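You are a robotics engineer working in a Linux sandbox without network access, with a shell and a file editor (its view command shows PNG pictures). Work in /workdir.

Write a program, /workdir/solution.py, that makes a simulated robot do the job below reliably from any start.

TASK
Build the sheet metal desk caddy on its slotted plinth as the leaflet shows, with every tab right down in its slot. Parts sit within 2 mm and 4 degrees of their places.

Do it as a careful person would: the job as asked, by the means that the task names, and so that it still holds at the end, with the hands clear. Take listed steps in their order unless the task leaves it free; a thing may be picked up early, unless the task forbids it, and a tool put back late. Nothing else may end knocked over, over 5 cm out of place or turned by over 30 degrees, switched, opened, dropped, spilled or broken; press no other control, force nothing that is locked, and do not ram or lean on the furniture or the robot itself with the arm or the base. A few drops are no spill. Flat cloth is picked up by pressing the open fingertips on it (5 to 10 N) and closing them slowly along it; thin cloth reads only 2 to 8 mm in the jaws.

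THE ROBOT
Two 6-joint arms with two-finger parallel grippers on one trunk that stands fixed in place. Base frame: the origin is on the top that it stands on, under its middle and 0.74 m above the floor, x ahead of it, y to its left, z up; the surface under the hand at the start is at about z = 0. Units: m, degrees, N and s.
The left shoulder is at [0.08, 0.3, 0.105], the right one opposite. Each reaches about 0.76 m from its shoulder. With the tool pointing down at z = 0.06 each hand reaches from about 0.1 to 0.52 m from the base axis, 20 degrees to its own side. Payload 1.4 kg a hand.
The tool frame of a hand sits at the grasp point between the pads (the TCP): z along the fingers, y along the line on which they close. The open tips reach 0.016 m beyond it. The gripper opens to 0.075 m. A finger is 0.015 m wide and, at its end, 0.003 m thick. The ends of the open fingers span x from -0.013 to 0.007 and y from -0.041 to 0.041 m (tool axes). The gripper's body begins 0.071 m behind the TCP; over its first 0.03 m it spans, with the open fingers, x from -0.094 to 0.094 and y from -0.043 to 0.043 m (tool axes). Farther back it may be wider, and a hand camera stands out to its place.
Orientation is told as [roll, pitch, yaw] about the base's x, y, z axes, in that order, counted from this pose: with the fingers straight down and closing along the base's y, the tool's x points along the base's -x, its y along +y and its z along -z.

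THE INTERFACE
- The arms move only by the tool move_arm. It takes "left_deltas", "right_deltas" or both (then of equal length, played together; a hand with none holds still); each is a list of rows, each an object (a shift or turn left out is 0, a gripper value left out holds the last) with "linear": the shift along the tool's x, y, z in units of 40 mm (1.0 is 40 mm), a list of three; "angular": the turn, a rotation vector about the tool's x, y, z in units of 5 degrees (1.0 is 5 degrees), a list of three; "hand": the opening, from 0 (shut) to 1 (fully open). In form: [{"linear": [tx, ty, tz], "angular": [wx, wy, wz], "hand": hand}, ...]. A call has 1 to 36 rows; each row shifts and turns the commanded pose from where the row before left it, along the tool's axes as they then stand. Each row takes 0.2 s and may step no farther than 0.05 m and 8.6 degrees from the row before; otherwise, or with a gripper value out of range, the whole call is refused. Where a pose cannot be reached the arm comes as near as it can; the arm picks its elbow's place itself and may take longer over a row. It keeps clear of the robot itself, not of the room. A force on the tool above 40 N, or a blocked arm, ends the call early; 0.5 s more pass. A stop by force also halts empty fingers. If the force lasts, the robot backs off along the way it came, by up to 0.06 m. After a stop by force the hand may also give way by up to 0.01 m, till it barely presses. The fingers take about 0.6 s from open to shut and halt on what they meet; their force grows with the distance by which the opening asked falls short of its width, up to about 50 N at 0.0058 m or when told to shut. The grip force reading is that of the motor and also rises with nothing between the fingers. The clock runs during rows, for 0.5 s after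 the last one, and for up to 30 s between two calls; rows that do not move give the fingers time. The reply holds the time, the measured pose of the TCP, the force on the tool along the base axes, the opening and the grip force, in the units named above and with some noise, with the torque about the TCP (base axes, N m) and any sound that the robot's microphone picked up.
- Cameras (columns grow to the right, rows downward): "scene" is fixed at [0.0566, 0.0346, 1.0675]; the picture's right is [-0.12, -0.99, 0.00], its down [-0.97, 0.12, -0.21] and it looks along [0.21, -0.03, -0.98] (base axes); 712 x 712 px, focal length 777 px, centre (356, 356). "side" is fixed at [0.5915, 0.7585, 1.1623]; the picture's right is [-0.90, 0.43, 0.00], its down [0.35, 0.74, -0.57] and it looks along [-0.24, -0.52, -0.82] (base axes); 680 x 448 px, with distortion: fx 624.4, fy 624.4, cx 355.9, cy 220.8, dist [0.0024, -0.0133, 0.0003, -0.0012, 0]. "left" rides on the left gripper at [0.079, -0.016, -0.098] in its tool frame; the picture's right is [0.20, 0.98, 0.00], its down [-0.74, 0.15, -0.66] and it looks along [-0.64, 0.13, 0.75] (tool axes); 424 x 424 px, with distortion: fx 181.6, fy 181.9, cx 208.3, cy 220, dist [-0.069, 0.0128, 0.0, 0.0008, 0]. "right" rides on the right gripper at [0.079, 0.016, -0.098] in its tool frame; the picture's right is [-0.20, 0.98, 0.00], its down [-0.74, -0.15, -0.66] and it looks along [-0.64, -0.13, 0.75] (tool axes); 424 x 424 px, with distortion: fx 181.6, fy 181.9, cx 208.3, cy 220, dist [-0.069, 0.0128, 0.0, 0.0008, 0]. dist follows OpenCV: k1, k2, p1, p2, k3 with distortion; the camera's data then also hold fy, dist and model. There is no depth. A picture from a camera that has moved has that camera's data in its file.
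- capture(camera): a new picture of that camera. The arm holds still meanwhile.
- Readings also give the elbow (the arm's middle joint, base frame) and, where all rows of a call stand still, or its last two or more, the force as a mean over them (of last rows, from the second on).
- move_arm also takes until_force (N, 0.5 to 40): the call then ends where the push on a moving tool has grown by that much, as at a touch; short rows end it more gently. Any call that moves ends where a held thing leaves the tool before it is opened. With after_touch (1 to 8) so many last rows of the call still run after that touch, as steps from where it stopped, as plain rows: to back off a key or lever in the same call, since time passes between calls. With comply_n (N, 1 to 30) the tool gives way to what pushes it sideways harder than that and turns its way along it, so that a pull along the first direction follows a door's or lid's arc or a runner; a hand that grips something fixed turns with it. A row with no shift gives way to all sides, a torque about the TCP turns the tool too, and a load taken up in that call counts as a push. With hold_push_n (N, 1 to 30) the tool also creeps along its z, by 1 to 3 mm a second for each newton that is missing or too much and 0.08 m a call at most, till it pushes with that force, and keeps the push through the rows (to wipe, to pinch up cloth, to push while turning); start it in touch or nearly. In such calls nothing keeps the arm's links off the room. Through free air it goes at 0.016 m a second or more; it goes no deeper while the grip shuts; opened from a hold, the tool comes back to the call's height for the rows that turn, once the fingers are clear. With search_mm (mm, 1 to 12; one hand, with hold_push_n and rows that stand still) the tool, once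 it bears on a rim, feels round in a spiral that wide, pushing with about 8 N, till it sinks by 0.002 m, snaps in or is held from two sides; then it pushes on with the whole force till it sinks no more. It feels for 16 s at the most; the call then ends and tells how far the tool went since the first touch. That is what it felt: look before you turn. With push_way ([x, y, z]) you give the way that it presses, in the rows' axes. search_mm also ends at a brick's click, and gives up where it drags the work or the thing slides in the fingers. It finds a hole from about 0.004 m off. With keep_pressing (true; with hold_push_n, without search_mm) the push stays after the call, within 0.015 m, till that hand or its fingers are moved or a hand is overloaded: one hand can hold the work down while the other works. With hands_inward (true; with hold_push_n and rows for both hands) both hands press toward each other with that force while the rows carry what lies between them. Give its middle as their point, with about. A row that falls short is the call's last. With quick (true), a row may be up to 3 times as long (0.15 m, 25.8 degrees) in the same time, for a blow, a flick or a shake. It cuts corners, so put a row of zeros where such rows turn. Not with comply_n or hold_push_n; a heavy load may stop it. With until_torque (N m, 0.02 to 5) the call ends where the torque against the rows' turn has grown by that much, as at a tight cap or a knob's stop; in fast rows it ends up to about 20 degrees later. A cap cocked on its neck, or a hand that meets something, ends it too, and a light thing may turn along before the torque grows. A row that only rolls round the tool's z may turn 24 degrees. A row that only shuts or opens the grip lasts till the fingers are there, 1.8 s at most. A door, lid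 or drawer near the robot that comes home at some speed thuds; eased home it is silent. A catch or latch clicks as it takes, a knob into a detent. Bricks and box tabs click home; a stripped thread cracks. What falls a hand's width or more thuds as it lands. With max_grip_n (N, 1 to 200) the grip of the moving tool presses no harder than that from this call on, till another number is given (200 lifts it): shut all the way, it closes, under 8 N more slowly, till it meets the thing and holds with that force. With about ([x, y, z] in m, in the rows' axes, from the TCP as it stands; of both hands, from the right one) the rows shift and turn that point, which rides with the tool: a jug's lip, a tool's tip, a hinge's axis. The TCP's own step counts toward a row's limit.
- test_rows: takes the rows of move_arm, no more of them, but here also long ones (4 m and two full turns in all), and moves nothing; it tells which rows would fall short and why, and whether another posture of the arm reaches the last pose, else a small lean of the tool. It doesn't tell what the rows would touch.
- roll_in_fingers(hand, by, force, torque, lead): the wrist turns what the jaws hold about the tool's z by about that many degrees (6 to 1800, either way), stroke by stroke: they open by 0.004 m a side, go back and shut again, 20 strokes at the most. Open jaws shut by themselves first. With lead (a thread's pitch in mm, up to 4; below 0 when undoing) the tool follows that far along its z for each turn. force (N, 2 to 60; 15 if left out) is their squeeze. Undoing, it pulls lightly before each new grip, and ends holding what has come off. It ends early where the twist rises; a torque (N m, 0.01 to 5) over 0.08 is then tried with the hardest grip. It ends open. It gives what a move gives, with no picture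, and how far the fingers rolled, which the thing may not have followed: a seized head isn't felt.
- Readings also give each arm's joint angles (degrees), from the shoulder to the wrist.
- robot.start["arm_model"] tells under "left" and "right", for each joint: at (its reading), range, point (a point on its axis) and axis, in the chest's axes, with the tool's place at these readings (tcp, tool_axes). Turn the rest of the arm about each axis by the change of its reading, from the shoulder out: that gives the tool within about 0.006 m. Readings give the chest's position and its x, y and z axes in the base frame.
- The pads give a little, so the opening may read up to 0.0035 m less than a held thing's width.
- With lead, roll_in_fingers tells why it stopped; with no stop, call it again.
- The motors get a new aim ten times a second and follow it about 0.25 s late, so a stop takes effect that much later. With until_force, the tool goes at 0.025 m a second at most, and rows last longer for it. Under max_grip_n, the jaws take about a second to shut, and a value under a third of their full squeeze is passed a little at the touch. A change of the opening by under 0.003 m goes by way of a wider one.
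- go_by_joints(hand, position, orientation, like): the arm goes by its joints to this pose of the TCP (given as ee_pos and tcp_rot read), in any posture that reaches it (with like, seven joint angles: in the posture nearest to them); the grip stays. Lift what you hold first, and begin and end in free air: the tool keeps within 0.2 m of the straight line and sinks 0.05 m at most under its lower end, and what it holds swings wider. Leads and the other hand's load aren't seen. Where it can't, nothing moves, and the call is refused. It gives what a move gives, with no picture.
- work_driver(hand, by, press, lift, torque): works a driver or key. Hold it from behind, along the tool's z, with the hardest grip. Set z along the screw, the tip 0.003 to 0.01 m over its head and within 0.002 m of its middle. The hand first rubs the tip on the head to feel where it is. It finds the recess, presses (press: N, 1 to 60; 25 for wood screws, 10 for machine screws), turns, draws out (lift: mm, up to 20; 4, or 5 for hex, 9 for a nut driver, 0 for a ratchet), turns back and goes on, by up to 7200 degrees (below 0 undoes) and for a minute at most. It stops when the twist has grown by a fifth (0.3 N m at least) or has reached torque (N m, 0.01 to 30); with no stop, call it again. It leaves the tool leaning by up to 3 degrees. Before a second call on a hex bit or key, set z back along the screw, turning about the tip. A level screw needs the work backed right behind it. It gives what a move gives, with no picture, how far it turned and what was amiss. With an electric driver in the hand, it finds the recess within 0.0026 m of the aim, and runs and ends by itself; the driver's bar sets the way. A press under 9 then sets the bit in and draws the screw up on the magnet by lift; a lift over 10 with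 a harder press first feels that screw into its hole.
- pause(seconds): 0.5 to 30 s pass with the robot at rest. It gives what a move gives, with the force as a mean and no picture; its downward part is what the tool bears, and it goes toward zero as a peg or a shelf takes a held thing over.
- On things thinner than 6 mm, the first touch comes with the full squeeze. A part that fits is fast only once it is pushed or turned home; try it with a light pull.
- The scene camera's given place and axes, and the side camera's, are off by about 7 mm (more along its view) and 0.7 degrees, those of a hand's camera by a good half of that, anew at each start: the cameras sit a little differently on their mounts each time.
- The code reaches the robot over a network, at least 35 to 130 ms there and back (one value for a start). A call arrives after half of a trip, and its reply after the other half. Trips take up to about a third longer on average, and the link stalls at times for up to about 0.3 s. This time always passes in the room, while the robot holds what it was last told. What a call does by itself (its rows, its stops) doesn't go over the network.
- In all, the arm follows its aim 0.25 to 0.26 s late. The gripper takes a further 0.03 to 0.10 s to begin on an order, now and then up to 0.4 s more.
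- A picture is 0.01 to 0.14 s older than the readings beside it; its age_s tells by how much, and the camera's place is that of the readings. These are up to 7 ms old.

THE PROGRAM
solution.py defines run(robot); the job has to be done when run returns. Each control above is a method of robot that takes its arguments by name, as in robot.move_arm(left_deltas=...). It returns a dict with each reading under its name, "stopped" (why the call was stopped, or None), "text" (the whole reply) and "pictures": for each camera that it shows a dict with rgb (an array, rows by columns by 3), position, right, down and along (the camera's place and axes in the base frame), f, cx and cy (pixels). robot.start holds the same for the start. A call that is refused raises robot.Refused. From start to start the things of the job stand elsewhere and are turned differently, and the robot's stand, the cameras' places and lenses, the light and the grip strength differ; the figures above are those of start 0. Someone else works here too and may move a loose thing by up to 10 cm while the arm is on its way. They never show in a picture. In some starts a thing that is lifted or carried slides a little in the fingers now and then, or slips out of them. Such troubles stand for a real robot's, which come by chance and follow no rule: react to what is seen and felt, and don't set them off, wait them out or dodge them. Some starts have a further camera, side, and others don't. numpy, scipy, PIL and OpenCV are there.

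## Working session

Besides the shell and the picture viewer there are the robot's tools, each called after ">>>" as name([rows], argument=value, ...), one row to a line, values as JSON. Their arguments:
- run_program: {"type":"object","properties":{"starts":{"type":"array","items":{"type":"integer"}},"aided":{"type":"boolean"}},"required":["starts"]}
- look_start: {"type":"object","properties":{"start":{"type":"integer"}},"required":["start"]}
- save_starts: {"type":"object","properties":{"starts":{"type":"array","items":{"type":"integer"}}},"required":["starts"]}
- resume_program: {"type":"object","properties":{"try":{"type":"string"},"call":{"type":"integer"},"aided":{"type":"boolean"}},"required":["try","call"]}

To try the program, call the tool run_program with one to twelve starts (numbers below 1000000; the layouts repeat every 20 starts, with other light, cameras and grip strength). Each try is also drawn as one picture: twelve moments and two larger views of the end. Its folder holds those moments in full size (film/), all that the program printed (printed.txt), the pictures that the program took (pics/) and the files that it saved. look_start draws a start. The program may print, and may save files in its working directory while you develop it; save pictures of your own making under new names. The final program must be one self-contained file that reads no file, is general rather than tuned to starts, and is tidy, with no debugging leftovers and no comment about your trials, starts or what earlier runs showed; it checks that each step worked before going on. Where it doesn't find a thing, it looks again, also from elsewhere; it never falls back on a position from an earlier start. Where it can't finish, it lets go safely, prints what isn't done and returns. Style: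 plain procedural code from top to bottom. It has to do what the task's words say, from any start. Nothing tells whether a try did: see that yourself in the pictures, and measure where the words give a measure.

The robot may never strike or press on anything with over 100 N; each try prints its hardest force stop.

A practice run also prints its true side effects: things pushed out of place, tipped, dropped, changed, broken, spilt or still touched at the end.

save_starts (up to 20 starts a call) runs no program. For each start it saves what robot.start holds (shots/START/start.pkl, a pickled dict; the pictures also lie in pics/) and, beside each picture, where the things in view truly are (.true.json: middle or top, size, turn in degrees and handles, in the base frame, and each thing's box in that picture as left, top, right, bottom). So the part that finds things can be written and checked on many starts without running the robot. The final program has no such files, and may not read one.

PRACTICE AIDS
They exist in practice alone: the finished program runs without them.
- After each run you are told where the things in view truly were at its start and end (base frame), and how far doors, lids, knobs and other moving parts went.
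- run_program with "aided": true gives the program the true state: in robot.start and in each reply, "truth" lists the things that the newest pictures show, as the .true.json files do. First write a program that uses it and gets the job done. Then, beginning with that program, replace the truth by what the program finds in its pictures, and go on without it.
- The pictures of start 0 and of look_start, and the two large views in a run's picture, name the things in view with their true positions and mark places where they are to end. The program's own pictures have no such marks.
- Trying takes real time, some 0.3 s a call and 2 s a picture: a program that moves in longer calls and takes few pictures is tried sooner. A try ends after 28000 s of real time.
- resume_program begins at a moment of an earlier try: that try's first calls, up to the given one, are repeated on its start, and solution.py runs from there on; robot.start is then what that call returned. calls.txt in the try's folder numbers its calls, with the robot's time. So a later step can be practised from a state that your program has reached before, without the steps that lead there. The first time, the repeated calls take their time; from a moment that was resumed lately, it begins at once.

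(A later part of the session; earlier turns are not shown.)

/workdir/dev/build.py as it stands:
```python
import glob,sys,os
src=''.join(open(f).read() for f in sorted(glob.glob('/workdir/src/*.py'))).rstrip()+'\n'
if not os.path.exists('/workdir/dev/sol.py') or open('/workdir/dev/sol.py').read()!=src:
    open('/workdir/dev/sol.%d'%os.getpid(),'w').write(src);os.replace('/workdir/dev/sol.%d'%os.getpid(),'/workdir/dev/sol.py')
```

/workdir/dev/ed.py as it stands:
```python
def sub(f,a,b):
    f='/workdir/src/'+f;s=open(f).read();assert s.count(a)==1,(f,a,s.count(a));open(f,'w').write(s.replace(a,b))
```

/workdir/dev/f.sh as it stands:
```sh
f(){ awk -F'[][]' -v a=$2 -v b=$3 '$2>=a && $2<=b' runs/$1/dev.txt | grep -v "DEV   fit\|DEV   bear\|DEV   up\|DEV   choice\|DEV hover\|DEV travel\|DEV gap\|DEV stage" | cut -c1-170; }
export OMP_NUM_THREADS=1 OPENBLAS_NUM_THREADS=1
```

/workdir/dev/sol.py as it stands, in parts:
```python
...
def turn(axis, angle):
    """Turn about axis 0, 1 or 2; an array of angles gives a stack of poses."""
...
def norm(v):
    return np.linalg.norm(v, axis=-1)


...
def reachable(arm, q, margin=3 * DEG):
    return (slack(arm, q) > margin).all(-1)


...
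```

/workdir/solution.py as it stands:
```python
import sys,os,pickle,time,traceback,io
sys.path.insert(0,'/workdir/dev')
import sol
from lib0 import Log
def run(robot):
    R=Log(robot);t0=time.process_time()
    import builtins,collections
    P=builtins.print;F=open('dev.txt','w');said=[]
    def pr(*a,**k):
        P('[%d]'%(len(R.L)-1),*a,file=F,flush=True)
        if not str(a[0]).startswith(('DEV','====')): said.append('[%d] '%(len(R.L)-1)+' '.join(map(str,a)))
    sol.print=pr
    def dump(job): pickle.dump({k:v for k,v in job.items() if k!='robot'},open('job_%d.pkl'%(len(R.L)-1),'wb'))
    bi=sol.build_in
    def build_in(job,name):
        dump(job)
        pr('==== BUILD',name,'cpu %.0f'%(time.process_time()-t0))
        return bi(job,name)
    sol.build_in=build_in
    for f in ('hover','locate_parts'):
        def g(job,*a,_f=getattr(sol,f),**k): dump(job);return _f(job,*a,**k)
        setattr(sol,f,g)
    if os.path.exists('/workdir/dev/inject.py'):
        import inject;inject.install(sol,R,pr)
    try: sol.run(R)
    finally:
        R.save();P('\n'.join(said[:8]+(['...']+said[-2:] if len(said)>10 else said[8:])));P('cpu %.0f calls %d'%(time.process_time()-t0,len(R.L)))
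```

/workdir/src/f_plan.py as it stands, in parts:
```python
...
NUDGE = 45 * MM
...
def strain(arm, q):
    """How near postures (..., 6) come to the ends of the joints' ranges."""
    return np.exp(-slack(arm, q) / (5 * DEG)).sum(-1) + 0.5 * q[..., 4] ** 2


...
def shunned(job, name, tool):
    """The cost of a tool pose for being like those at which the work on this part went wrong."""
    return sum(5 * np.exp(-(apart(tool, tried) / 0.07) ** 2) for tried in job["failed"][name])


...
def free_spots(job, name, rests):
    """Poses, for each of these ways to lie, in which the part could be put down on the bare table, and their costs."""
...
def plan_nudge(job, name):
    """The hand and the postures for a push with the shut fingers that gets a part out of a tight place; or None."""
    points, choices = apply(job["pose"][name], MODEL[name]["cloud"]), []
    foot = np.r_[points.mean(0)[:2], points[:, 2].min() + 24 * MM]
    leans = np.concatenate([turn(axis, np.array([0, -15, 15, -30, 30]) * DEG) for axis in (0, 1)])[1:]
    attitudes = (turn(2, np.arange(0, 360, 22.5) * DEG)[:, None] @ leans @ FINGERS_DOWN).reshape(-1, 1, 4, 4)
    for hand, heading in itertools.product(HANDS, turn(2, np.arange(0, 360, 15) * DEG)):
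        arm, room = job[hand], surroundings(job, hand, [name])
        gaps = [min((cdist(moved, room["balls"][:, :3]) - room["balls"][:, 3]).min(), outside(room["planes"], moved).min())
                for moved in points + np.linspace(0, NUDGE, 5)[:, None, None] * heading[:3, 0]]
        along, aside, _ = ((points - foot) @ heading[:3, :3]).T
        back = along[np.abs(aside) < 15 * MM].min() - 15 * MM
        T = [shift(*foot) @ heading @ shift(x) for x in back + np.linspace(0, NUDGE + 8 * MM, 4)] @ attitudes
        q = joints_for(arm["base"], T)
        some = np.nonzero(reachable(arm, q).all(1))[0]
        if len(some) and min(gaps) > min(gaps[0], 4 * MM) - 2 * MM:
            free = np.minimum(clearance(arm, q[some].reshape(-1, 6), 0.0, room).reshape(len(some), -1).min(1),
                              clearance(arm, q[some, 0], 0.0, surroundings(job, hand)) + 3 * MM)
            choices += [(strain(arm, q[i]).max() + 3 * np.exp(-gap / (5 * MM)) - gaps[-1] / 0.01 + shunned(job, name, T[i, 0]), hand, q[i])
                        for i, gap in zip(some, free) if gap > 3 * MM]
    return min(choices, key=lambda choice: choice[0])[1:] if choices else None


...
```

View /workdir/v/a.png

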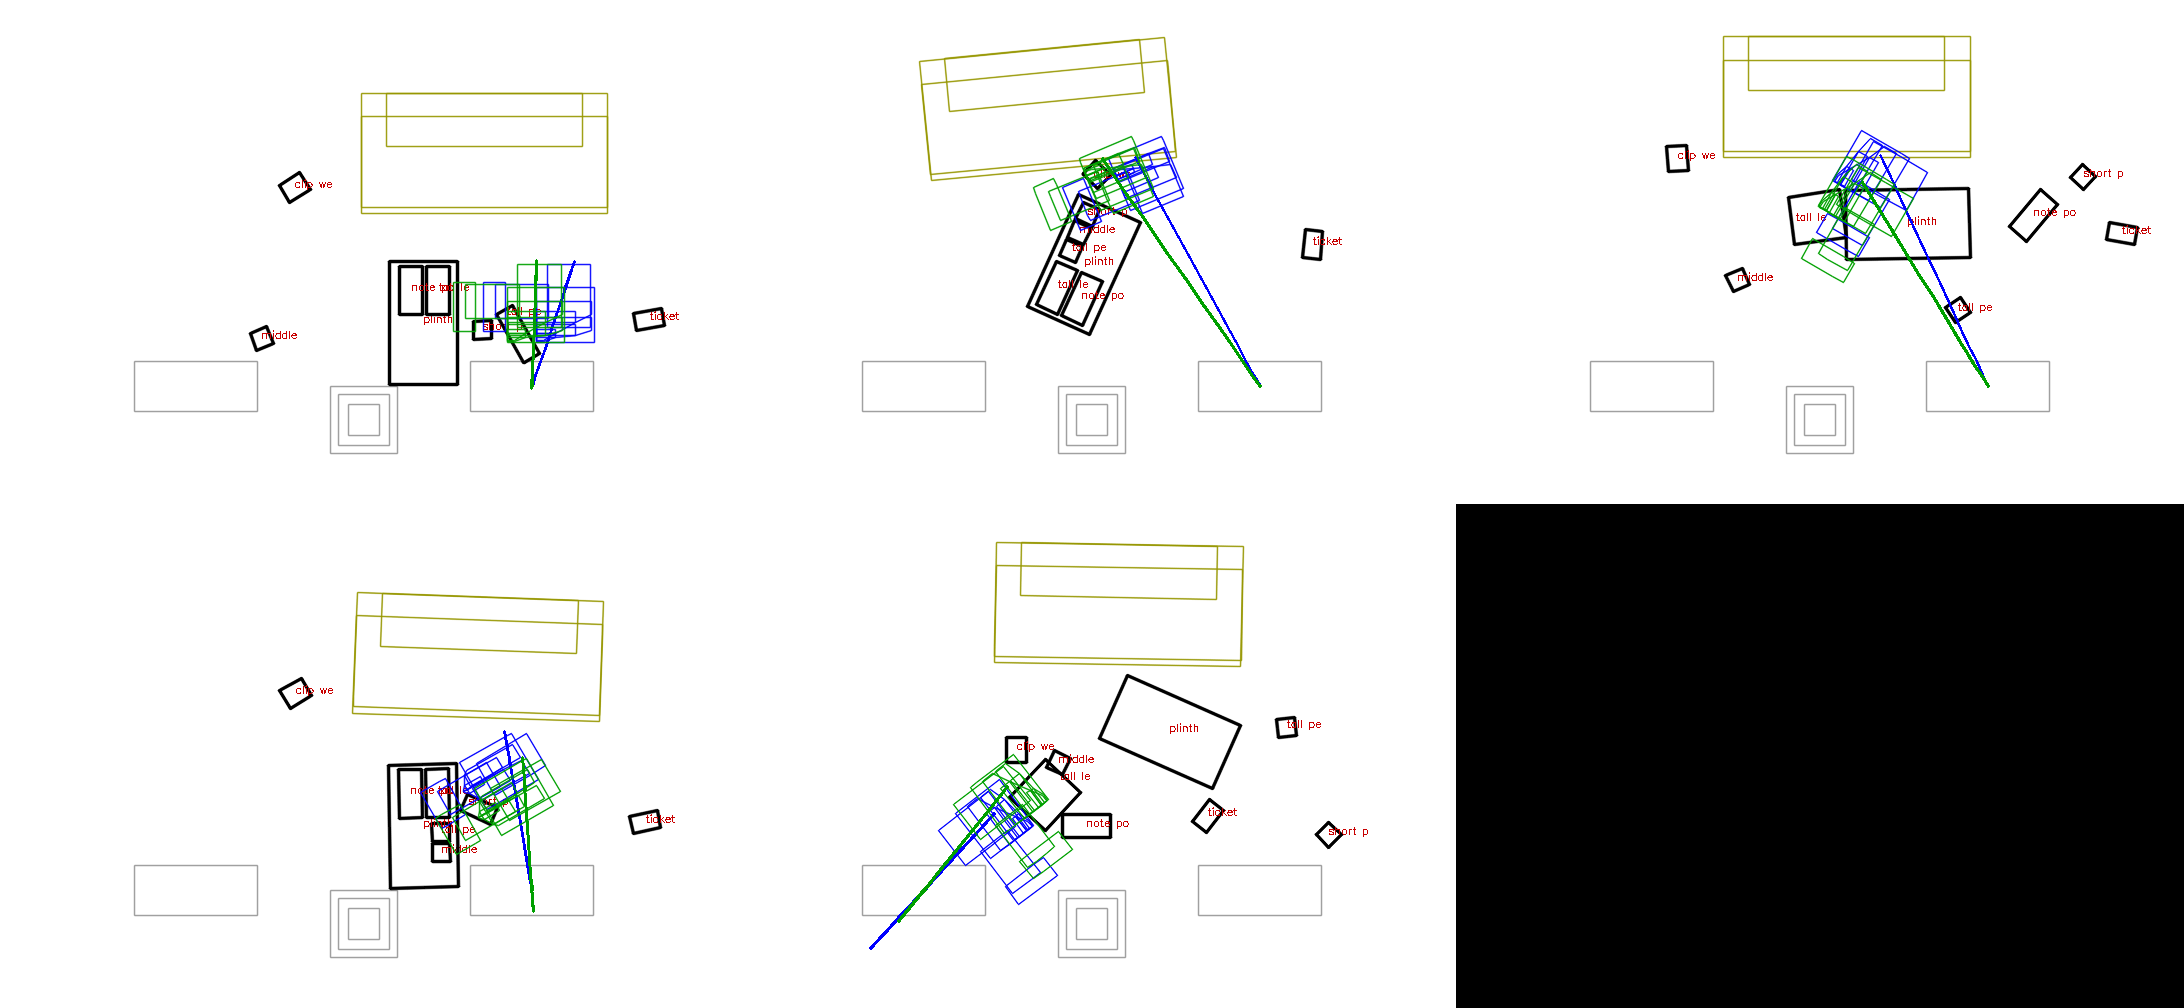

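```bash
cd /workdir/dev && . ./f.sh; python - <<'EOF'
from ed import sub
sub('f_plan.py','''    for hand, heading in itertools.product(HANDS, turn(2, np.arange(0, 360, 15) * DEG)):
''','''    spots, crowding = free_spots(job, name, MODEL[name]["rests"][:1])
    for hand, heading in itertools.product(HANDS, turn(2, np.arange(0, 360, 15) * DEG)):
''')
sub('f_plan.py','''            choices += [(strain(arm, q[i]).max() + 3 * np.exp(-gap / (5 * MM)) - gaps[-1] / 0.01 + shunned(job, name, T[i, 0]), hand, q[i])
                        for i, gap in zip(some, free) if gap > 3 * MM]
''','''            rest = (norm(spots[:, :2, 3] - foot[:2] - NUDGE * heading[:2, 0]) / 0.008 + 20 * crowding).min()
            choices += [(rest + strain(arm, q[i]).max() + 3 * np.exp(-gap / (5 * MM)) + shunned(job, name, T[i, 0]) / 3, hand, q[i])
                        for i, gap in zip(some, free) if gap > 2 * MM]
''')
sub('f_plan.py','''np.array([0, -15, 15, -30, 30])''','''np.array([0, -15, 15, -30, 30, -45, 45])''')
sub('f_plan.py','''        some = np.nonzero(reachable(arm, q).all(1))[0]
        if len(some) and min(gaps) > min(gaps[0], 4 * MM) - 2 * MM:''','''        some = np.nonzero(reachable(arm, q, 1 * DEG).all(1))[0]
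        if len(some) and min(gaps) > min(gaps[0], 0) - 4 * MM:''')
EOF
python t41.py
```

```text
tall pen tube plan None 2 s | nudge right [ 0.3  1.  -0. ] route True then None 6 s no nudge

clip well plan None 3 s | nudge right [-0.3  1.  -0. ] route True then 13.6 12 s 
middle pen tube plan None 3 s no nudge

tall letter pocket plan 13.694207023014767 10 s 
tall letter pocket plan None 2 s | nudge right [-0.7  0.7  0. ] route True then None 5 s | nudge left [0.7 0.7 0. ] route True then None 6 s | nudge left [-0.7 -0.7 -0. ] route True then None 5 s | nudge right [ 0.5  0.9 -0. ] route True then 18.5 10 s 
short pen tube plan None 2 s | nudge right [ 0.9 -0.5  0. ] route False then 3.9 16 s 
tall letter pocket plan None 2 s | nudge left [-0.5  0.9 -0. ] route True then None 13 s | nudge left [-0.3  1.   0. ] route True then None 11 s | nudge left [0.5 0.9 0. ] route True then None 7 s | nudge left [ 0.5  0.9 -0. ] route True then 10.0 6 s 
clip well plan None 2 s | nudge right [-0.9  0.5 -0. ] route True then None 8 s | nudge right [ 0.5  0.9 -0. ] route True then None 13 s | nudge right [-0. -1.  0.] route True then None 18 s | nudge right [0. 1. 0.] route True then None 12 s 
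```

```bash
cd /workdir; ls; ls dev src; wc -l src/*.py; cat dev/final.py; cat dev/inject.py
```

```text
dev
pics
runs
shots
solution.py
src
start0
v
dev:
__pycache__
build.py
cal.pkl
chk.py
ed.py
f.sh
final.py
inject.py
inject_off.py
kin0.py
lib0.py
lib1.py
mont.py
plinth_mean.npy
rect.py
replay.py
seefit.py
slots.py
sol.py
sum.py
t1.py
t10.py
t11.py
t12.py
t13.py
t14.py
t15.py
t16.py
t17.py
t18.py
t19.py
t2.pkl
t2.py
t20.py
t21.py
t22.py
t23.py
t24.py
t25.py
t26.py
t27.py
t28.py
t29.py
t3.py
t30.py
t31.py
t32.py
t33.py
t34.py
t35.py
t36.py
t37.py
t38.py
t39.py
t4.py
t40.py
t41.py
t5.py
t6.py
t7.py
t8.py
t9.py
truth.py
viz.py
wrap.py

src:
a_geo.py
b_arm.py
c_fit.py
d_find.py
e_room.py
f_plan.py
g_move.py
h_job.py
z_dev.py
   238 src/a_geo.py
   100 src/b_arm.py
   185 src/c_fit.py
   294 src/d_find.py
   188 src/e_room.py
   234 src/f_plan.py
   434 src/g_move.py
   450 src/h_job.py
     4 src/z_dev.py
  2127 total
import glob,re,ast,sys
src=''.join(open(f).read() for f in sorted(glob.glob('/workdir/src/*.py')) if 'z_dev' not in f)
src=''.join(l for l in src.splitlines(True) if 'print("DEV' not in l).rstrip()+'\n'
t=ast.parse(src)
assert 'dev(' not in src and 'DEV' not in src
# unused names
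for f in [n for n in ast.walk(t) if isinstance(n,ast.FunctionDef)]:
    st={n.id for n in ast.walk(f) if isinstance(n,ast.Name) and isinstance(n.ctx,ast.Store)}|{a.arg for a in f.args.args}
    ld={n.id for n in ast.walk(f) if isinstance(n,ast.Name) and isinstance(n.ctx,ast.Load)}
    if st-ld-{'_'}: print('unused in',f.name,st-ld-{'_'})
ld={n.id for n in ast.walk(t) if isinstance(n,ast.Name) and isinstance(n.ctx,ast.Load)}
for n in t.body:
    names=[n.name] if isinstance(n,(ast.FunctionDef,ast.ClassDef)) else [x.id for x in getattr(n,'targets',[]) if isinstance(x,ast.Name)] if isinstance(n,ast.Assign) else [a.asname or a.name for a in n.names] if isinstance(n,(ast.Import,ast.ImportFrom)) else []
    for k in names:
        if k not in ld and k!='run': print('unused top',k)
open(sys.argv[1] if len(sys.argv)>1 else '/tmp/final.py','w').write(src)
print(len(src.splitlines()),'lines; longest',max(map(len,src.splitlines())))
# practice only: lets go of a carried part on its way, to rehearse the recovery
import numpy as np
def install(sol,R,pr):
    seed=int(abs(R.start['pictures']['scene']['position'][0])*1e6+abs(R.start['left_ee_pos'][2])*1e4);rng=np.random.default_rng(seed)
    names=list(sol.DESIGN);todo=set(rng.choice(names,2,replace=False));pr('DEV inject',seed,todo)
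    send=sol.send
    def send2(job,hand,rows,**o):
        h=sol.held_by(job,hand)
        if h and h['name'] in todo and len(rows)>8 and job.get('_travel'):
            todo.discard(h['name']);k=int(rng.uniform(.15,1)*len(rows));rows=[dict(r) for r in rows[:k+2]]
            rows[max(k-2,0)]['hand']=float(min((h['width']+.012)/.075,1))
            sol.take_readings(job,job['robot'].move_arm(**{hand+'_deltas':rows[:36]}))
            pr('INJECT drop',h['name'],'%d/%d'%(k,len(rows)),(sol.tool_of(job[hand])@sol.inv(h['grasp']))[:3,3].round(3))
            return send(job,hand,[{'hand':0.0},{},{}])
        return send(job,hand,rows,**o)
    sol.send=send2
    travel=sol.travel
    def travel2(job,*a,**k):
        job['_travel']=True
        try: return travel(job,*a,**k)
        finally: job['_travel']=False
    sol.travel=travel2
```

```bash
cd /workdir; mv dev/inject.py dev/inject_2.py; python dev/build.py; python dev/final.py /workdir/solution.py; python -c "import solution; print('ok')"; cp -r src /tmp/src_023
```

```text
2091 lines; longest 132
ok
```

>>> run_program(starts=[63,64,65,66,67,68,69,70,71,72,75,76])

```text
start 63: the program ran to its end; ended at 431 s after 278 calls; force stops 0; side effects: none; picture: runs/023_start63/film.png
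truly, at the start (base frame, m): slotted plinth middle [0.329, -0.158, 0.009], turned -11.0 degrees; tall letter pocket middle [0.526, 0.132, 0.047], turned 73.0 degrees; note pocket middle [0.36, -0.299, 0.029], turned 163.0 degrees; tall pen tube middle [0.415, -0.399, 0.049], turned -112.0 degrees; middle pen tube middle [0.26, 0.078, 0.039], turned 43.0 degrees; short pen tube middle [0.233, -0.512, 0.029], turned -77.0 degrees; clip well middle [0.348, 0.065, 0.016], turned 34.0 degrees; ticket pocket middle [0.398, -0.489, 0.023], turned -161.0 degrees; leaflet middle [0.606, -0.169, 0.133], turned -86.0 degrees; end stop middle [0.318, 0.628, 0.047], turned -90.0 degrees; longest green die segment middle [0.403, 0.64, 0.044], turned -90.0 degrees; short green die segment middle [0.317, 0.692, 0.044], turned -90.0 degrees; spacer block middle [0.402, 0.702, 0.035], turned -90.0 degrees
truly, at the end (base frame, m): slotted plinth middle [0.329, -0.158, 0.009], turned -11.0 degrees; tall letter pocket middle [0.276, -0.121, 0.057], turned -11.0 degrees; note pocket middle [0.268, -0.168, 0.039], turned -11.0 degrees; tall pen tube middle [0.346, -0.13, 0.059], turned -10.0 degrees; middle pen tube middle [0.381, -0.136, 0.049], turned 79.0 degrees; short pen tube middle [0.417, -0.143, 0.039], turned 79.0 degrees; clip well middle [0.342, -0.186, 0.026], turned -12.0 degrees; ticket pocket middle [0.397, -0.198, 0.033], turned -11.0 degrees; end stop middle [0.318, 0.628, 0.047], turned -90.0 degrees; longest green die segment middle [0.403, 0.64, 0.044], turned -90.0 degrees; short green die segment middle [0.317, 0.692, 0.044], turned -90.0 degrees; leaflet middle [0.606, -0.169, 0.133], turned -86.0 degrees; spacer block middle [0.402, 0.702, 0.035], turned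 -90.0 degrees; middle green die segment middle [0.317, 0.75, 0.044], turned -90.0 degrees
The middle pen tube: it has slid in the fingers.
The middle pen tube: it has slid in the fingers.
The caddy is built.

start 64: the program ran to its end; ended at 412 s after 280 calls; force stops 0; side effects: none; picture: runs/023_start64/film.png
truly, at the start (base frame, m): slotted plinth middle [0.325, -0.037, 0.009], turned -89.0 degrees; tall letter pocket middle [0.451, 0.324, 0.047], turned 31.0 degrees; note pocket middle [0.429, -0.271, 0.029], turned 158.0 degrees; tall pen tube middle [0.204, -0.342, 0.049], turned -97.0 degrees; middle pen tube middle [0.248, 0.122, 0.039], turned -155.0 degrees; short pen tube middle [0.187, -0.418, 0.029], turned -167.0 degrees; clip well middle [0.217, -0.094, 0.016], turned -47.0 degrees; ticket pocket middle [0.165, 0.048, 0.023], turned 2.0 degrees; leaflet middle [0.542, 0.035, 0.133], turned -94.0 degrees
truly, at the end (base frame, m): slotted plinth middle [0.325, -0.037, 0.009], turned -89.0 degrees; tall letter pocket middle [0.35, 0.021, 0.057], turned -88.0 degrees; note pocket middle [0.303, 0.02, 0.039], turned -88.0 degrees; tall pen tube middle [0.357, -0.049, 0.059], turned 92.0 degrees; middle pen tube middle [0.358, -0.085, 0.049], turned -88.0 degrees; short pen tube middle [0.359, -0.121, 0.039], turned 92.0 degrees; clip well middle [0.301, -0.056, 0.026], turned -88.0 degrees; ticket pocket middle [0.301, -0.113, 0.033], turned -89.0 degrees
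The caddy is built.

start 65: the program ran to its end; ended at 544 s after 276 calls; force stops 0; side effects: none; picture: runs/023_start65/film.png
truly, at the start (base frame, m): slotted plinth middle [0.175, -0.106, 0.009], turned -179.0 degrees; tall letter pocket middle [0.295, 0.047, 0.047], turned 101.0 degrees; note pocket middle [0.229, -0.368, 0.029], turned -142.0 degrees; tall pen tube middle [0.29, -0.449, 0.049], turned 103.0 degrees; middle pen tube middle [0.144, 0.182, 0.039], turned -158.0 degrees; short pen tube middle [0.162, -0.203, 0.029], turned -178.0 degrees; clip well middle [0.412, 0.122, 0.016], turned -59.0 degrees; ticket pocket middle [0.182, -0.502, 0.023], turned 101.0 degrees; leaflet middle [0.479, -0.204, 0.133], turned -92.0 degrees; longest green die segment middle [0.303, 0.59, 0.044], turned -90.0 degrees; end stop middle [0.218, 0.578, 0.047], turned -90.0 degrees; spacer block middle [0.302, 0.652, 0.035], turned -90.0 degrees; short green die segment middle [0.217, 0.642, 0.044], turned -90.0 degrees; longest blue die segment middle [0.303, 0.713, 0.044], turned -90.0 degrees; middle green die segment middle [0.217, 0.7, 0.044], turned -90.0 degrees
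truly, at the end (base frame, m): slotted plinth middle [0.175, -0.106, 0.009], turned -179.0 degrees; tall letter pocket middle [0.234, -0.131, 0.057], turned -179.0 degrees; note pocket middle [0.233, -0.084, 0.039], turned -179.0 degrees; tall pen tube middle [0.164, -0.137, 0.059], turned -179.0 degrees; middle pen tube middle [0.128, -0.138, 0.049], turned 91.0 degrees; short pen tube middle [0.092, -0.138, 0.039], turned 0.0 degrees; clip well middle [0.157, -0.081, 0.026], turned -180.0 degrees; ticket pocket middle [0.1, -0.08, 0.033], turned -180.0 degrees; end stop middle [0.218, 0.578, 0.047], turned -90.0 degrees; leaflet middle [0.479, -0.204, 0.133], turned -92.0 degrees; longest green die segment middle [0.303, 0.59, 0.044], turned -90.0 degrees; short green die segment middle [0.217, 0.642, 0.044], turned -90.0 degrees; spacer block middle [0.302, 0.652, 0.035], turned -90.0 degrees; middle green die segment middle [0.217, 0.7, 0.044], turned -90.0 degrees; longest blue die segment middle [0.303, 0.713, 0.044], turned -90.0 degrees
The ticket pocket: it doesn't stand as it did.
The ticket pocket: it doesn't stand as it did.
The caddy is built.

start 66: the program ran to its end; ended at 376 s after 258 calls; force stops 0; side effects: none; picture: runs/023_start66/film.png
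truly, at the start (base frame, m): slotted plinth middle [0.276, -0.024, 0.009], turned -60.0 degrees; tall letter pocket middle [0.354, 0.235, 0.047], turned -68.0 degrees; note pocket middle [0.359, -0.303, 0.029], turned 45.0 degrees; tall pen tube middle [0.45, -0.045, 0.049], turned 63.0 degrees; middle pen tube middle [0.25, 0.242, 0.039], turned -1.0 degrees; short pen tube middle [0.415, -0.209, 0.029], turned -126.0 degrees; clip well middle [0.477, 0.41, 0.016], turned 133.0 degrees; ticket pocket middle [0.424, -0.428, 0.023], turned -156.0 degrees; leaflet middle [0.618, -0.023, 0.133], turned -89.0 degrees
truly, at the end (base frame, m): slotted plinth middle [0.276, -0.024, 0.009], turned -60.0 degrees; tall letter pocket middle [0.27, 0.04, 0.057], turned -60.0 degrees; note pocket middle [0.228, 0.016, 0.039], turned -60.0 degrees; tall pen tube middle [0.309, -0.019, 0.059], turned -150.0 degrees; middle pen tube middle [0.327, -0.05, 0.049], turned 29.0 degrees; short pen tube middle [0.345, -0.081, 0.039], turned -150.0 degrees; clip well middle [0.263, -0.052, 0.026], turned 120.0 degrees; ticket pocket middle [0.29, -0.102, 0.033], turned -60.0 degrees
The caddy is built.

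start 67: the program ran to its end; ended at 403 s after 281 calls; force stops 0; side effects: none; picture: runs/023_start67/film.png
truly, at the start (base frame, m): slotted plinth middle [0.326, -0.05, 0.009], turned 3.0 degrees; tall letter pocket middle [0.362, 0.143, 0.047], turned 80.0 degrees; note pocket middle [0.425, -0.363, 0.029], turned -11.0 degrees; tall pen tube middle [0.3, -0.197, 0.049], turned 77.0 degrees; middle pen tube middle [0.216, 0.129, 0.039], turned -93.0 degrees; short pen tube middle [0.456, -0.257, 0.029], turned -70.0 degrees; clip well middle [0.432, 0.127, 0.016], turned 163.0 degrees; ticket pocket middle [0.148, -0.221, 0.023], turned -168.0 degrees; leaflet middle [0.615, -0.036, 0.133], turned -91.0 degrees; end stop middle [0.318, 0.628, 0.047], turned -90.0 degrees; longest green die segment middle [0.403, 0.64, 0.044], turned -90.0 degrees
truly, at the end (base frame, m): slotted plinth middle [0.326, -0.05, 0.009], turned 3.0 degrees; tall letter pocket middle [0.266, -0.026, 0.057], turned 3.0 degrees; note pocket middle [0.269, -0.075, 0.039], turned 3.0 degrees; tall pen tube middle [0.336, -0.018, 0.059], turned -177.0 degrees; middle pen tube middle [0.372, -0.016, 0.049], turned -177.0 degrees; short pen tube middle [0.408, -0.014, 0.039], turned 93.0 degrees; clip well middle [0.345, -0.074, 0.026], turned -177.0 degrees; ticket pocket middle [0.402, -0.072, 0.033], turned 3.0 degrees; end stop middle [0.318, 0.628, 0.047], turned -90.0 degrees; longest green die segment middle [0.403, 0.64, 0.044], turned -90.0 degrees
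The short pen tube: it doesn't stand as it did.
The caddy is built.

start 68: the program ran to its end; ended at 423 s after 298 calls; force stops 0; side effects: none; picture: runs/023_start68/film.png
truly, at the start (base frame, m): slotted plinth middle [0.364, -0.107, 0.009], turned -90.0 degrees; tall letter pocket middle [0.479, 0.192, 0.047], turned -127.0 degrees; note pocket middle [0.319, -0.427, 0.029], turned -108.0 degrees; tall pen tube middle [0.42, -0.577, 0.049], turned -39.0 degrees; middle pen tube middle [0.183, -0.065, 0.039], turned 49.0 degrees; short pen tube middle [0.347, -0.333, 0.029], turned 166.0 degrees; clip well middle [0.346, 0.061, 0.016], turned 5.0 degrees; ticket pocket middle [0.191, -0.24, 0.023], turned -8.0 degrees; leaflet middle [0.576, -0.187, 0.133], turned -88.0 degrees; end stop middle [0.318, 0.628, 0.047], turned -90.0 degrees; longest green die segment middle [0.403, 0.64, 0.044], turned -90.0 degrees
truly, at the end (base frame, m): slotted plinth middle [0.364, -0.107, 0.009], turned -90.0 degrees; tall letter pocket middle [0.391, -0.05, 0.057], turned -90.0 degrees; note pocket middle [0.343, -0.049, 0.039], turned -90.0 degrees; tall pen tube middle [0.395, -0.12, 0.059], turned 88.0 degrees; middle pen tube middle [0.394, -0.155, 0.049], turned 0.0 degrees; short pen tube middle [0.394, -0.191, 0.039], turned 179.0 degrees; clip well middle [0.339, -0.125, 0.026], turned 89.0 degrees; ticket pocket middle [0.337, -0.182, 0.033], turned -90.0 degrees; leaflet middle [0.576, -0.187, 0.133], turned -88.0 degrees
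The tall letter pocket: it has slid in the fingers.
The caddy is built.

start 69: the program ran to its end; ended at 464 s after 357 calls; force stops 0; side effects: none; picture: runs/023_start69/film.png
truly, at the start (base frame, m): slotted plinth middle [0.267, -0.002, 0.009], turned 168.0 degrees; tall letter pocket middle [0.318, 0.154, 0.047], turned -4.0 degrees; note pocket middle [0.414, -0.349, 0.029], turned 141.0 degrees; tall pen tube middle [0.398, -0.137, 0.049], turned 40.0 degrees; middle pen tube middle [0.405, 0.314, 0.039], turned -58.0 degrees; short pen tube middle [0.254, -0.336, 0.029], turned 22.0 degrees; clip well middle [0.249, 0.229, 0.016], turned -118.0 degrees; ticket pocket middle [0.234, -0.177, 0.023], turned 30.0 degrees; leaflet middle [0.567, 0.007, 0.133], turned -89.0 degrees
truly, at the end (base frame, m): slotted plinth middle [0.267, -0.002, 0.009], turned 168.0 degrees; tall letter pocket middle [0.319, -0.04, 0.057], turned 168.0 degrees; note pocket middle [0.328, 0.008, 0.039], turned 168.0 degrees; tall pen tube middle [0.249, -0.03, 0.059], turned 79.0 degrees; middle pen tube middle [0.214, -0.022, 0.049], turned -102.0 degrees; short pen tube middle [0.178, -0.015, 0.039], turned 168.0 degrees; clip well middle [0.254, 0.026, 0.026], turned 168.0 degrees; ticket pocket middle [0.199, 0.04, 0.033], turned 169.0 degrees
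The tall pen tube: its tabs didn't find their slots.
The caddy is built.

start 70: the program ran to its end; ended at 403 s after 249 calls; force stops 0; side effects: none; picture: runs/023_start70/film.png
truly, at the start (base frame, m): slotted plinth middle [0.388, -0.077, 0.009], turned 110.0 degrees; tall letter pocket middle [0.338, 0.122, 0.047], turned 69.0 degrees; note pocket middle [0.315, -0.294, 0.029], turned -61.0 degrees; tall pen tube middle [0.193, -0.144, 0.049], turned -39.0 degrees; middle pen tube middle [0.239, 0.233, 0.039], turned -168.0 degrees; short pen tube middle [0.469, -0.314, 0.029], turned -39.0 degrees; clip well middle [0.453, 0.164, 0.016], turned -28.0 degrees; ticket pocket middle [0.192, -0.373, 0.023], turned 109.0 degrees; leaflet middle [0.607, -0.069, 0.133], turned -89.0 degrees; end stop middle [0.318, 0.728, 0.047], turned -90.0 degrees; longest green die segment middle [0.403, 0.74, 0.044], turned -90.0 degrees
truly, at the end (base frame, m): slotted plinth middle [0.388, -0.077, 0.009], turned 110.0 degrees; tall letter pocket middle [0.383, -0.14, 0.057], turned 110.0 degrees; note pocket middle [0.428, -0.124, 0.039], turned 110.0 degrees; tall pen tube middle [0.355, -0.076, 0.059], turned -69.0 degrees; middle pen tube middle [0.343, -0.042, 0.049], turned -159.0 degrees; short pen tube middle [0.33, -0.009, 0.039], turned -70.0 degrees; clip well middle [0.406, -0.051, 0.026], turned -70.0 degrees; ticket pocket middle [0.387, 0.003, 0.033], turned 111.0 degrees; end stop middle [0.318, 0.728, 0.047], turned -90.0 degrees; longest green die segment middle [0.403, 0.74, 0.044], turned -90.0 degrees
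The short pen tube: it doesn't stand as it did.
The caddy is built.

start 71: the program ran to its end; ended at 433 s after 286 calls; force stops 0; side effects: none; picture: runs/023_start71/film.png
truly, at the start (base frame, m): slotted plinth middle [0.26, 0.015, 0.009], turned -26.0 degrees; tall letter pocket middle [0.41, 0.375, 0.047], turned -110.0 degrees; note pocket middle [0.468, -0.236, 0.029], turned -123.0 degrees; tall pen tube middle [0.141, -0.182, 0.049], turned 124.0 degrees; middle pen tube middle [0.357, 0.201, 0.039], turned 5.0 degrees; short pen tube middle [0.269, -0.148, 0.029], turned 81.0 degrees; clip well middle [0.293, 0.192, 0.016], turned 18.0 degrees; ticket pocket middle [0.285, -0.396, 0.023], turned 173.0 degrees; leaflet middle [0.542, 0.069, 0.133], turned -86.0 degrees
truly, at the end (base frame, m): slotted plinth middle [0.268, 0.011, 0.009], turned -24.0 degrees; tall letter pocket middle [0.225, 0.059, 0.057], turned -24.0 degrees; note pocket middle [0.206, 0.015, 0.039], turned -24.0 degrees; tall pen tube middle [0.291, 0.035, 0.059], turned 66.0 degrees; middle pen tube middle [0.324, 0.02, 0.049], turned -114.0 degrees; short pen tube middle [0.357, 0.006, 0.039], turned 156.0 degrees; clip well middle [0.274, -0.019, 0.026], turned -24.0 degrees; ticket pocket middle [0.326, -0.043, 0.033], turned -24.0 degrees
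The tall letter pocket: it has slid in the fingers.
The note pocket: the hand found no way to its seat.
The note pocket: it has slid in the fingers.
The note pocket: it has slid in the fingers.
The caddy is built.

start 72: the program ran to its end; ended at 418 s after 302 calls; force stops 0; side effects: none; picture: runs/023_start72/film.png
truly, at the start (base frame, m): slotted plinth middle [0.264, -0.012, 0.009], turned 52.0 degrees; tall letter pocket middle [0.443, 0.351, 0.047], turned -98.0 degrees; note pocket middle [0.186, -0.229, 0.029], turned 42.0 degrees; tall pen tube middle [0.373, -0.364, 0.049], turned -3.0 degrees; middle pen tube middle [0.426, 0.145, 0.039], turned 116.0 degrees; short pen tube middle [0.372, -0.21, 0.029], turned 42.0 degrees; clip well middle [0.327, 0.207, 0.016], turned 75.0 degrees; ticket pocket middle [0.279, -0.254, 0.023], turned 64.0 degrees; leaflet middle [0.594, 0.01, 0.133], turned -95.0 degrees; end stop middle [0.318, 0.728, 0.047], turned -90.0 degrees; longest green die segment middle [0.403, 0.74, 0.044], turned -90.0 degrees
truly, at the end (base frame, m): slotted plinth middle [0.264, -0.012, 0.009], turned 52.0 degrees; tall letter pocket middle [0.207, -0.041, 0.057], turned 52.0 degrees; note pocket middle [0.245, -0.071, 0.039], turned 52.0 degrees; tall pen tube middle [0.247, 0.017, 0.059], turned -128.0 degrees; middle pen tube middle [0.269, 0.046, 0.049], turned 52.0 degrees; short pen tube middle [0.291, 0.074, 0.039], turned -38.0 degrees; clip well middle [0.294, -0.013, 0.026], turned 52.0 degrees; ticket pocket middle [0.331, 0.031, 0.033], turned 52.0 degrees; end stop middle [0.318, 0.728, 0.047], turned -90.0 degrees; longest green die segment middle [0.403, 0.74, 0.044], turned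 -90.0 degrees
The caddy is built.

start 75: the program ran to its end; ended at 469 s after 301 calls; force stops 0; side effects: none; picture: runs/023_start75/film.png
truly, at the start (base frame, m): slotted plinth middle [0.324, 0.019, 0.009], turned -62.0 degrees; tall letter pocket middle [0.294, 0.487, 0.047], turned 49.0 degrees; note pocket middle [0.265, -0.262, 0.029], turned 74.0 degrees; tall pen tube middle [0.133, -0.187, 0.049], turned -20.0 degrees; middle pen tube middle [0.201, 0.18, 0.039], turned -108.0 degrees; short pen tube middle [0.441, -0.221, 0.029], turned -32.0 degrees; clip well middle [0.144, 0.218, 0.016], turned -82.0 degrees; ticket pocket middle [0.355, -0.156, 0.023], turned -167.0 degrees; leaflet middle [0.577, 0.089, 0.133], turned -88.0 degrees
truly, at the end (base frame, m): slotted plinth middle [0.324, 0.019, 0.009], turned -62.0 degrees; tall letter pocket middle [0.32, 0.083, 0.057], turned -62.0 degrees; note pocket middle [0.278, 0.06, 0.039], turned -61.0 degrees; tall pen tube middle [0.357, 0.023, 0.059], turned 118.0 degrees; middle pen tube middle [0.374, -0.008, 0.049], turned -62.0 degrees; short pen tube middle [0.391, -0.04, 0.039], turned 29.0 degrees; clip well middle [0.311, -0.009, 0.026], turned 118.0 degrees; ticket pocket middle [0.337, -0.059, 0.033], turned -61.0 degrees
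The short pen tube: it doesn't stand as it did.
The caddy is built.

start 76: the program ran to its end; ended at 418 s after 281 calls; force stops 0; side effects: none; picture: runs/023_start76/film.png
truly, at the start (base frame, m): slotted plinth middle [0.329, -0.16, 0.009], turned 62.0 degrees; tall letter pocket middle [0.119, 0.02, 0.047], turned 28.0 degrees; note pocket middle [0.285, 0.052, 0.029], turned 51.0 degrees; tall pen tube middle [0.447, -0.51, 0.049], turned -138.0 degrees; middle pen tube middle [0.456, 0.128, 0.039], turned 135.0 degrees; short pen tube middle [0.416, 0.029, 0.029], turned 28.0 degrees; clip well middle [0.494, 0.257, 0.016], turned -54.0 degrees; ticket pocket middle [0.216, -0.352, 0.023], turned 79.0 degrees; leaflet middle [0.615, -0.06, 0.133], turned -93.0 degrees; end stop middle [0.318, 0.728, 0.047], turned -90.0 degrees
truly, at the end (base frame, m): slotted plinth middle [0.329, -0.16, 0.009], turned 62.0 degrees; tall letter pocket middle [0.278, -0.199, 0.057], turned 62.0 degrees; note pocket middle [0.321, -0.221, 0.039], turned 62.0 degrees; tall pen tube middle [0.307, -0.135, 0.059], turned -118.0 degrees; middle pen tube middle [0.324, -0.103, 0.049], turned -28.0 degrees; short pen tube middle [0.341, -0.071, 0.039], turned -118.0 degrees; clip well middle [0.359, -0.156, 0.026], turned -118.0 degrees; ticket pocket middle [0.388, -0.106, 0.033], turned 62.0 degrees; end stop middle [0.318, 0.728, 0.047], turned -90.0 degrees; longest green die segment middle [0.403, 0.74, 0.044], turned -90.0 degrees
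The caddy is built.
```

```bash
cd /workdir; cat dev/truth.py; python dev/truth.py <<'E'
63 329 -158 -11  276 -121 57 -11  268 -168 39 -11  346 -130 59 -10  381 -136 49 79  417 -143 39 79  342 -186 26 -12  397 -198 33 -11
64 325 -37 -89  350 21 57 -88  303 20 39 -88  357 -49 59 92  358 -85 49 -88  359 -121 39 92  301 -56 26 -88  301 -113 33 -89
65 175 -106 -179  234 -131 57 -179  233 -84 39 -179  164 -137 59 -179  128 -138 49 91  92 -138 39 0  157 -81 26 -180  100 -80 33 -180
66 276 -24 -60  270 40 57 -60  228 16 39 -60  309 -19 59 -150  327 -50 49 29  345 -81 39 -150  263 -52 26 120  290 -102 33 -60
67 326 -50 3  266 -26 57 3  269 -75 39 3  336 -18 59 -177  372 -16 49 -177  408 -14 39 93  345 -74 26 -177  402 -72 33 3
68 364 -107 -90  391 -50 57 -90  343 -49 39 -90  395 -120 59 88  394 -155 49 0  394 -191 39 179  339 -125 26 89  337 -182 33 -90
69 267 -2 168  319 -40 57 168  328 8 39 168  249 -30 59 79  214 -22 49 -102  178 -15 39 168  254 26 26 168  199 40 33 169
70 388 -77 110  383 -140 57 110  428 -124 39 110  355 -76 59 -69  343 -42 49 -159  330 -9 39 -70  406 -51 26 -70  387 3 33 111
71 268 11 -24  225 59 57 -24  206 15 39 -24  291 35 59 66  324 20 49 -114  357 6 39 156  274 -19 26 -24  326 -43 33 -24
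72 264 -12 52  207 -41 57 52  245 -71 39 52  247 17 59 -128  269 46 49 52  291 74 39 -38  294 -13 26 52  331 31 33 52
75 324 19 -62  320 83 57 -62  278 60 39 -61  357 23 59 118  374 -8 49 -62  391 -40 39 29  311 -9 26 118  337 -59 33 -61
76 329 -160 62  278 -199 57 62  321 -221 39 62  307 -135 59 -118  324 -103 49 -28  341 -71 39 -118  359 -156 26 -118  388 -106 33 62
E
```

```text
# stdin: start  px py yaw  then 7 x (x y z yaw), all in mm / degrees
import sys,numpy as np
P=[(-58,26.5,57,360),(-58,-21.5,39,360),(12,31,59,90),(48,31,49,90),(84,31,39,90),(18,-25,26,180),(75,-26.5,33,360)]
for l in sys.stdin:
    v=[float(x) for x in l.split()]
    if not v: continue
    s,px,py,a=v[:4];r=np.array(v[4:]).reshape(7,4);e=[]
    for (x,y,z,p),(X,Y,Z,A) in zip(P,r):
        w=(complex(X-px,Y-py))*np.exp(-1j*np.radians(a))-complex(x,y)
        e.append((abs(w),abs(Z-z),abs((A-a+p/2)%p-p/2)))
    e=np.array(e).max(0);print('start %d: worst %.1f mm level, %.0f mm height, %.0f deg'%(s,*e),'OK' if e[0]<2 and e[1]<1 and e[2]<4 else 'CHECK')
start 63: worst 1.3 mm level, 0 mm height, 1 deg OK
start 64: worst 1.6 mm level, 0 mm height, 1 deg OK
start 65: worst 0.9 mm level, 0 mm height, 1 deg OK
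start 66: worst 0.6 mm level, 0 mm height, 1 deg OK
start 67: worst 0.9 mm level, 0 mm height, 0 deg OK
start 68: worst 1.1 mm level, 0 mm height, 2 deg OK
start 69: worst 1.0 mm level, 0 mm height, 1 deg OK
start 70: worst 0.9 mm level, 0 mm height, 1 deg OK
start 71: worst 0.9 mm level, 0 mm height, 0 deg OK
start 72: worst 1.1 mm level, 0 mm height, 0 deg OK
start 75: worst 1.4 mm level, 0 mm height, 1 deg OK
start 76: worst 0.5 mm level, 0 mm height, 0 deg OK
```

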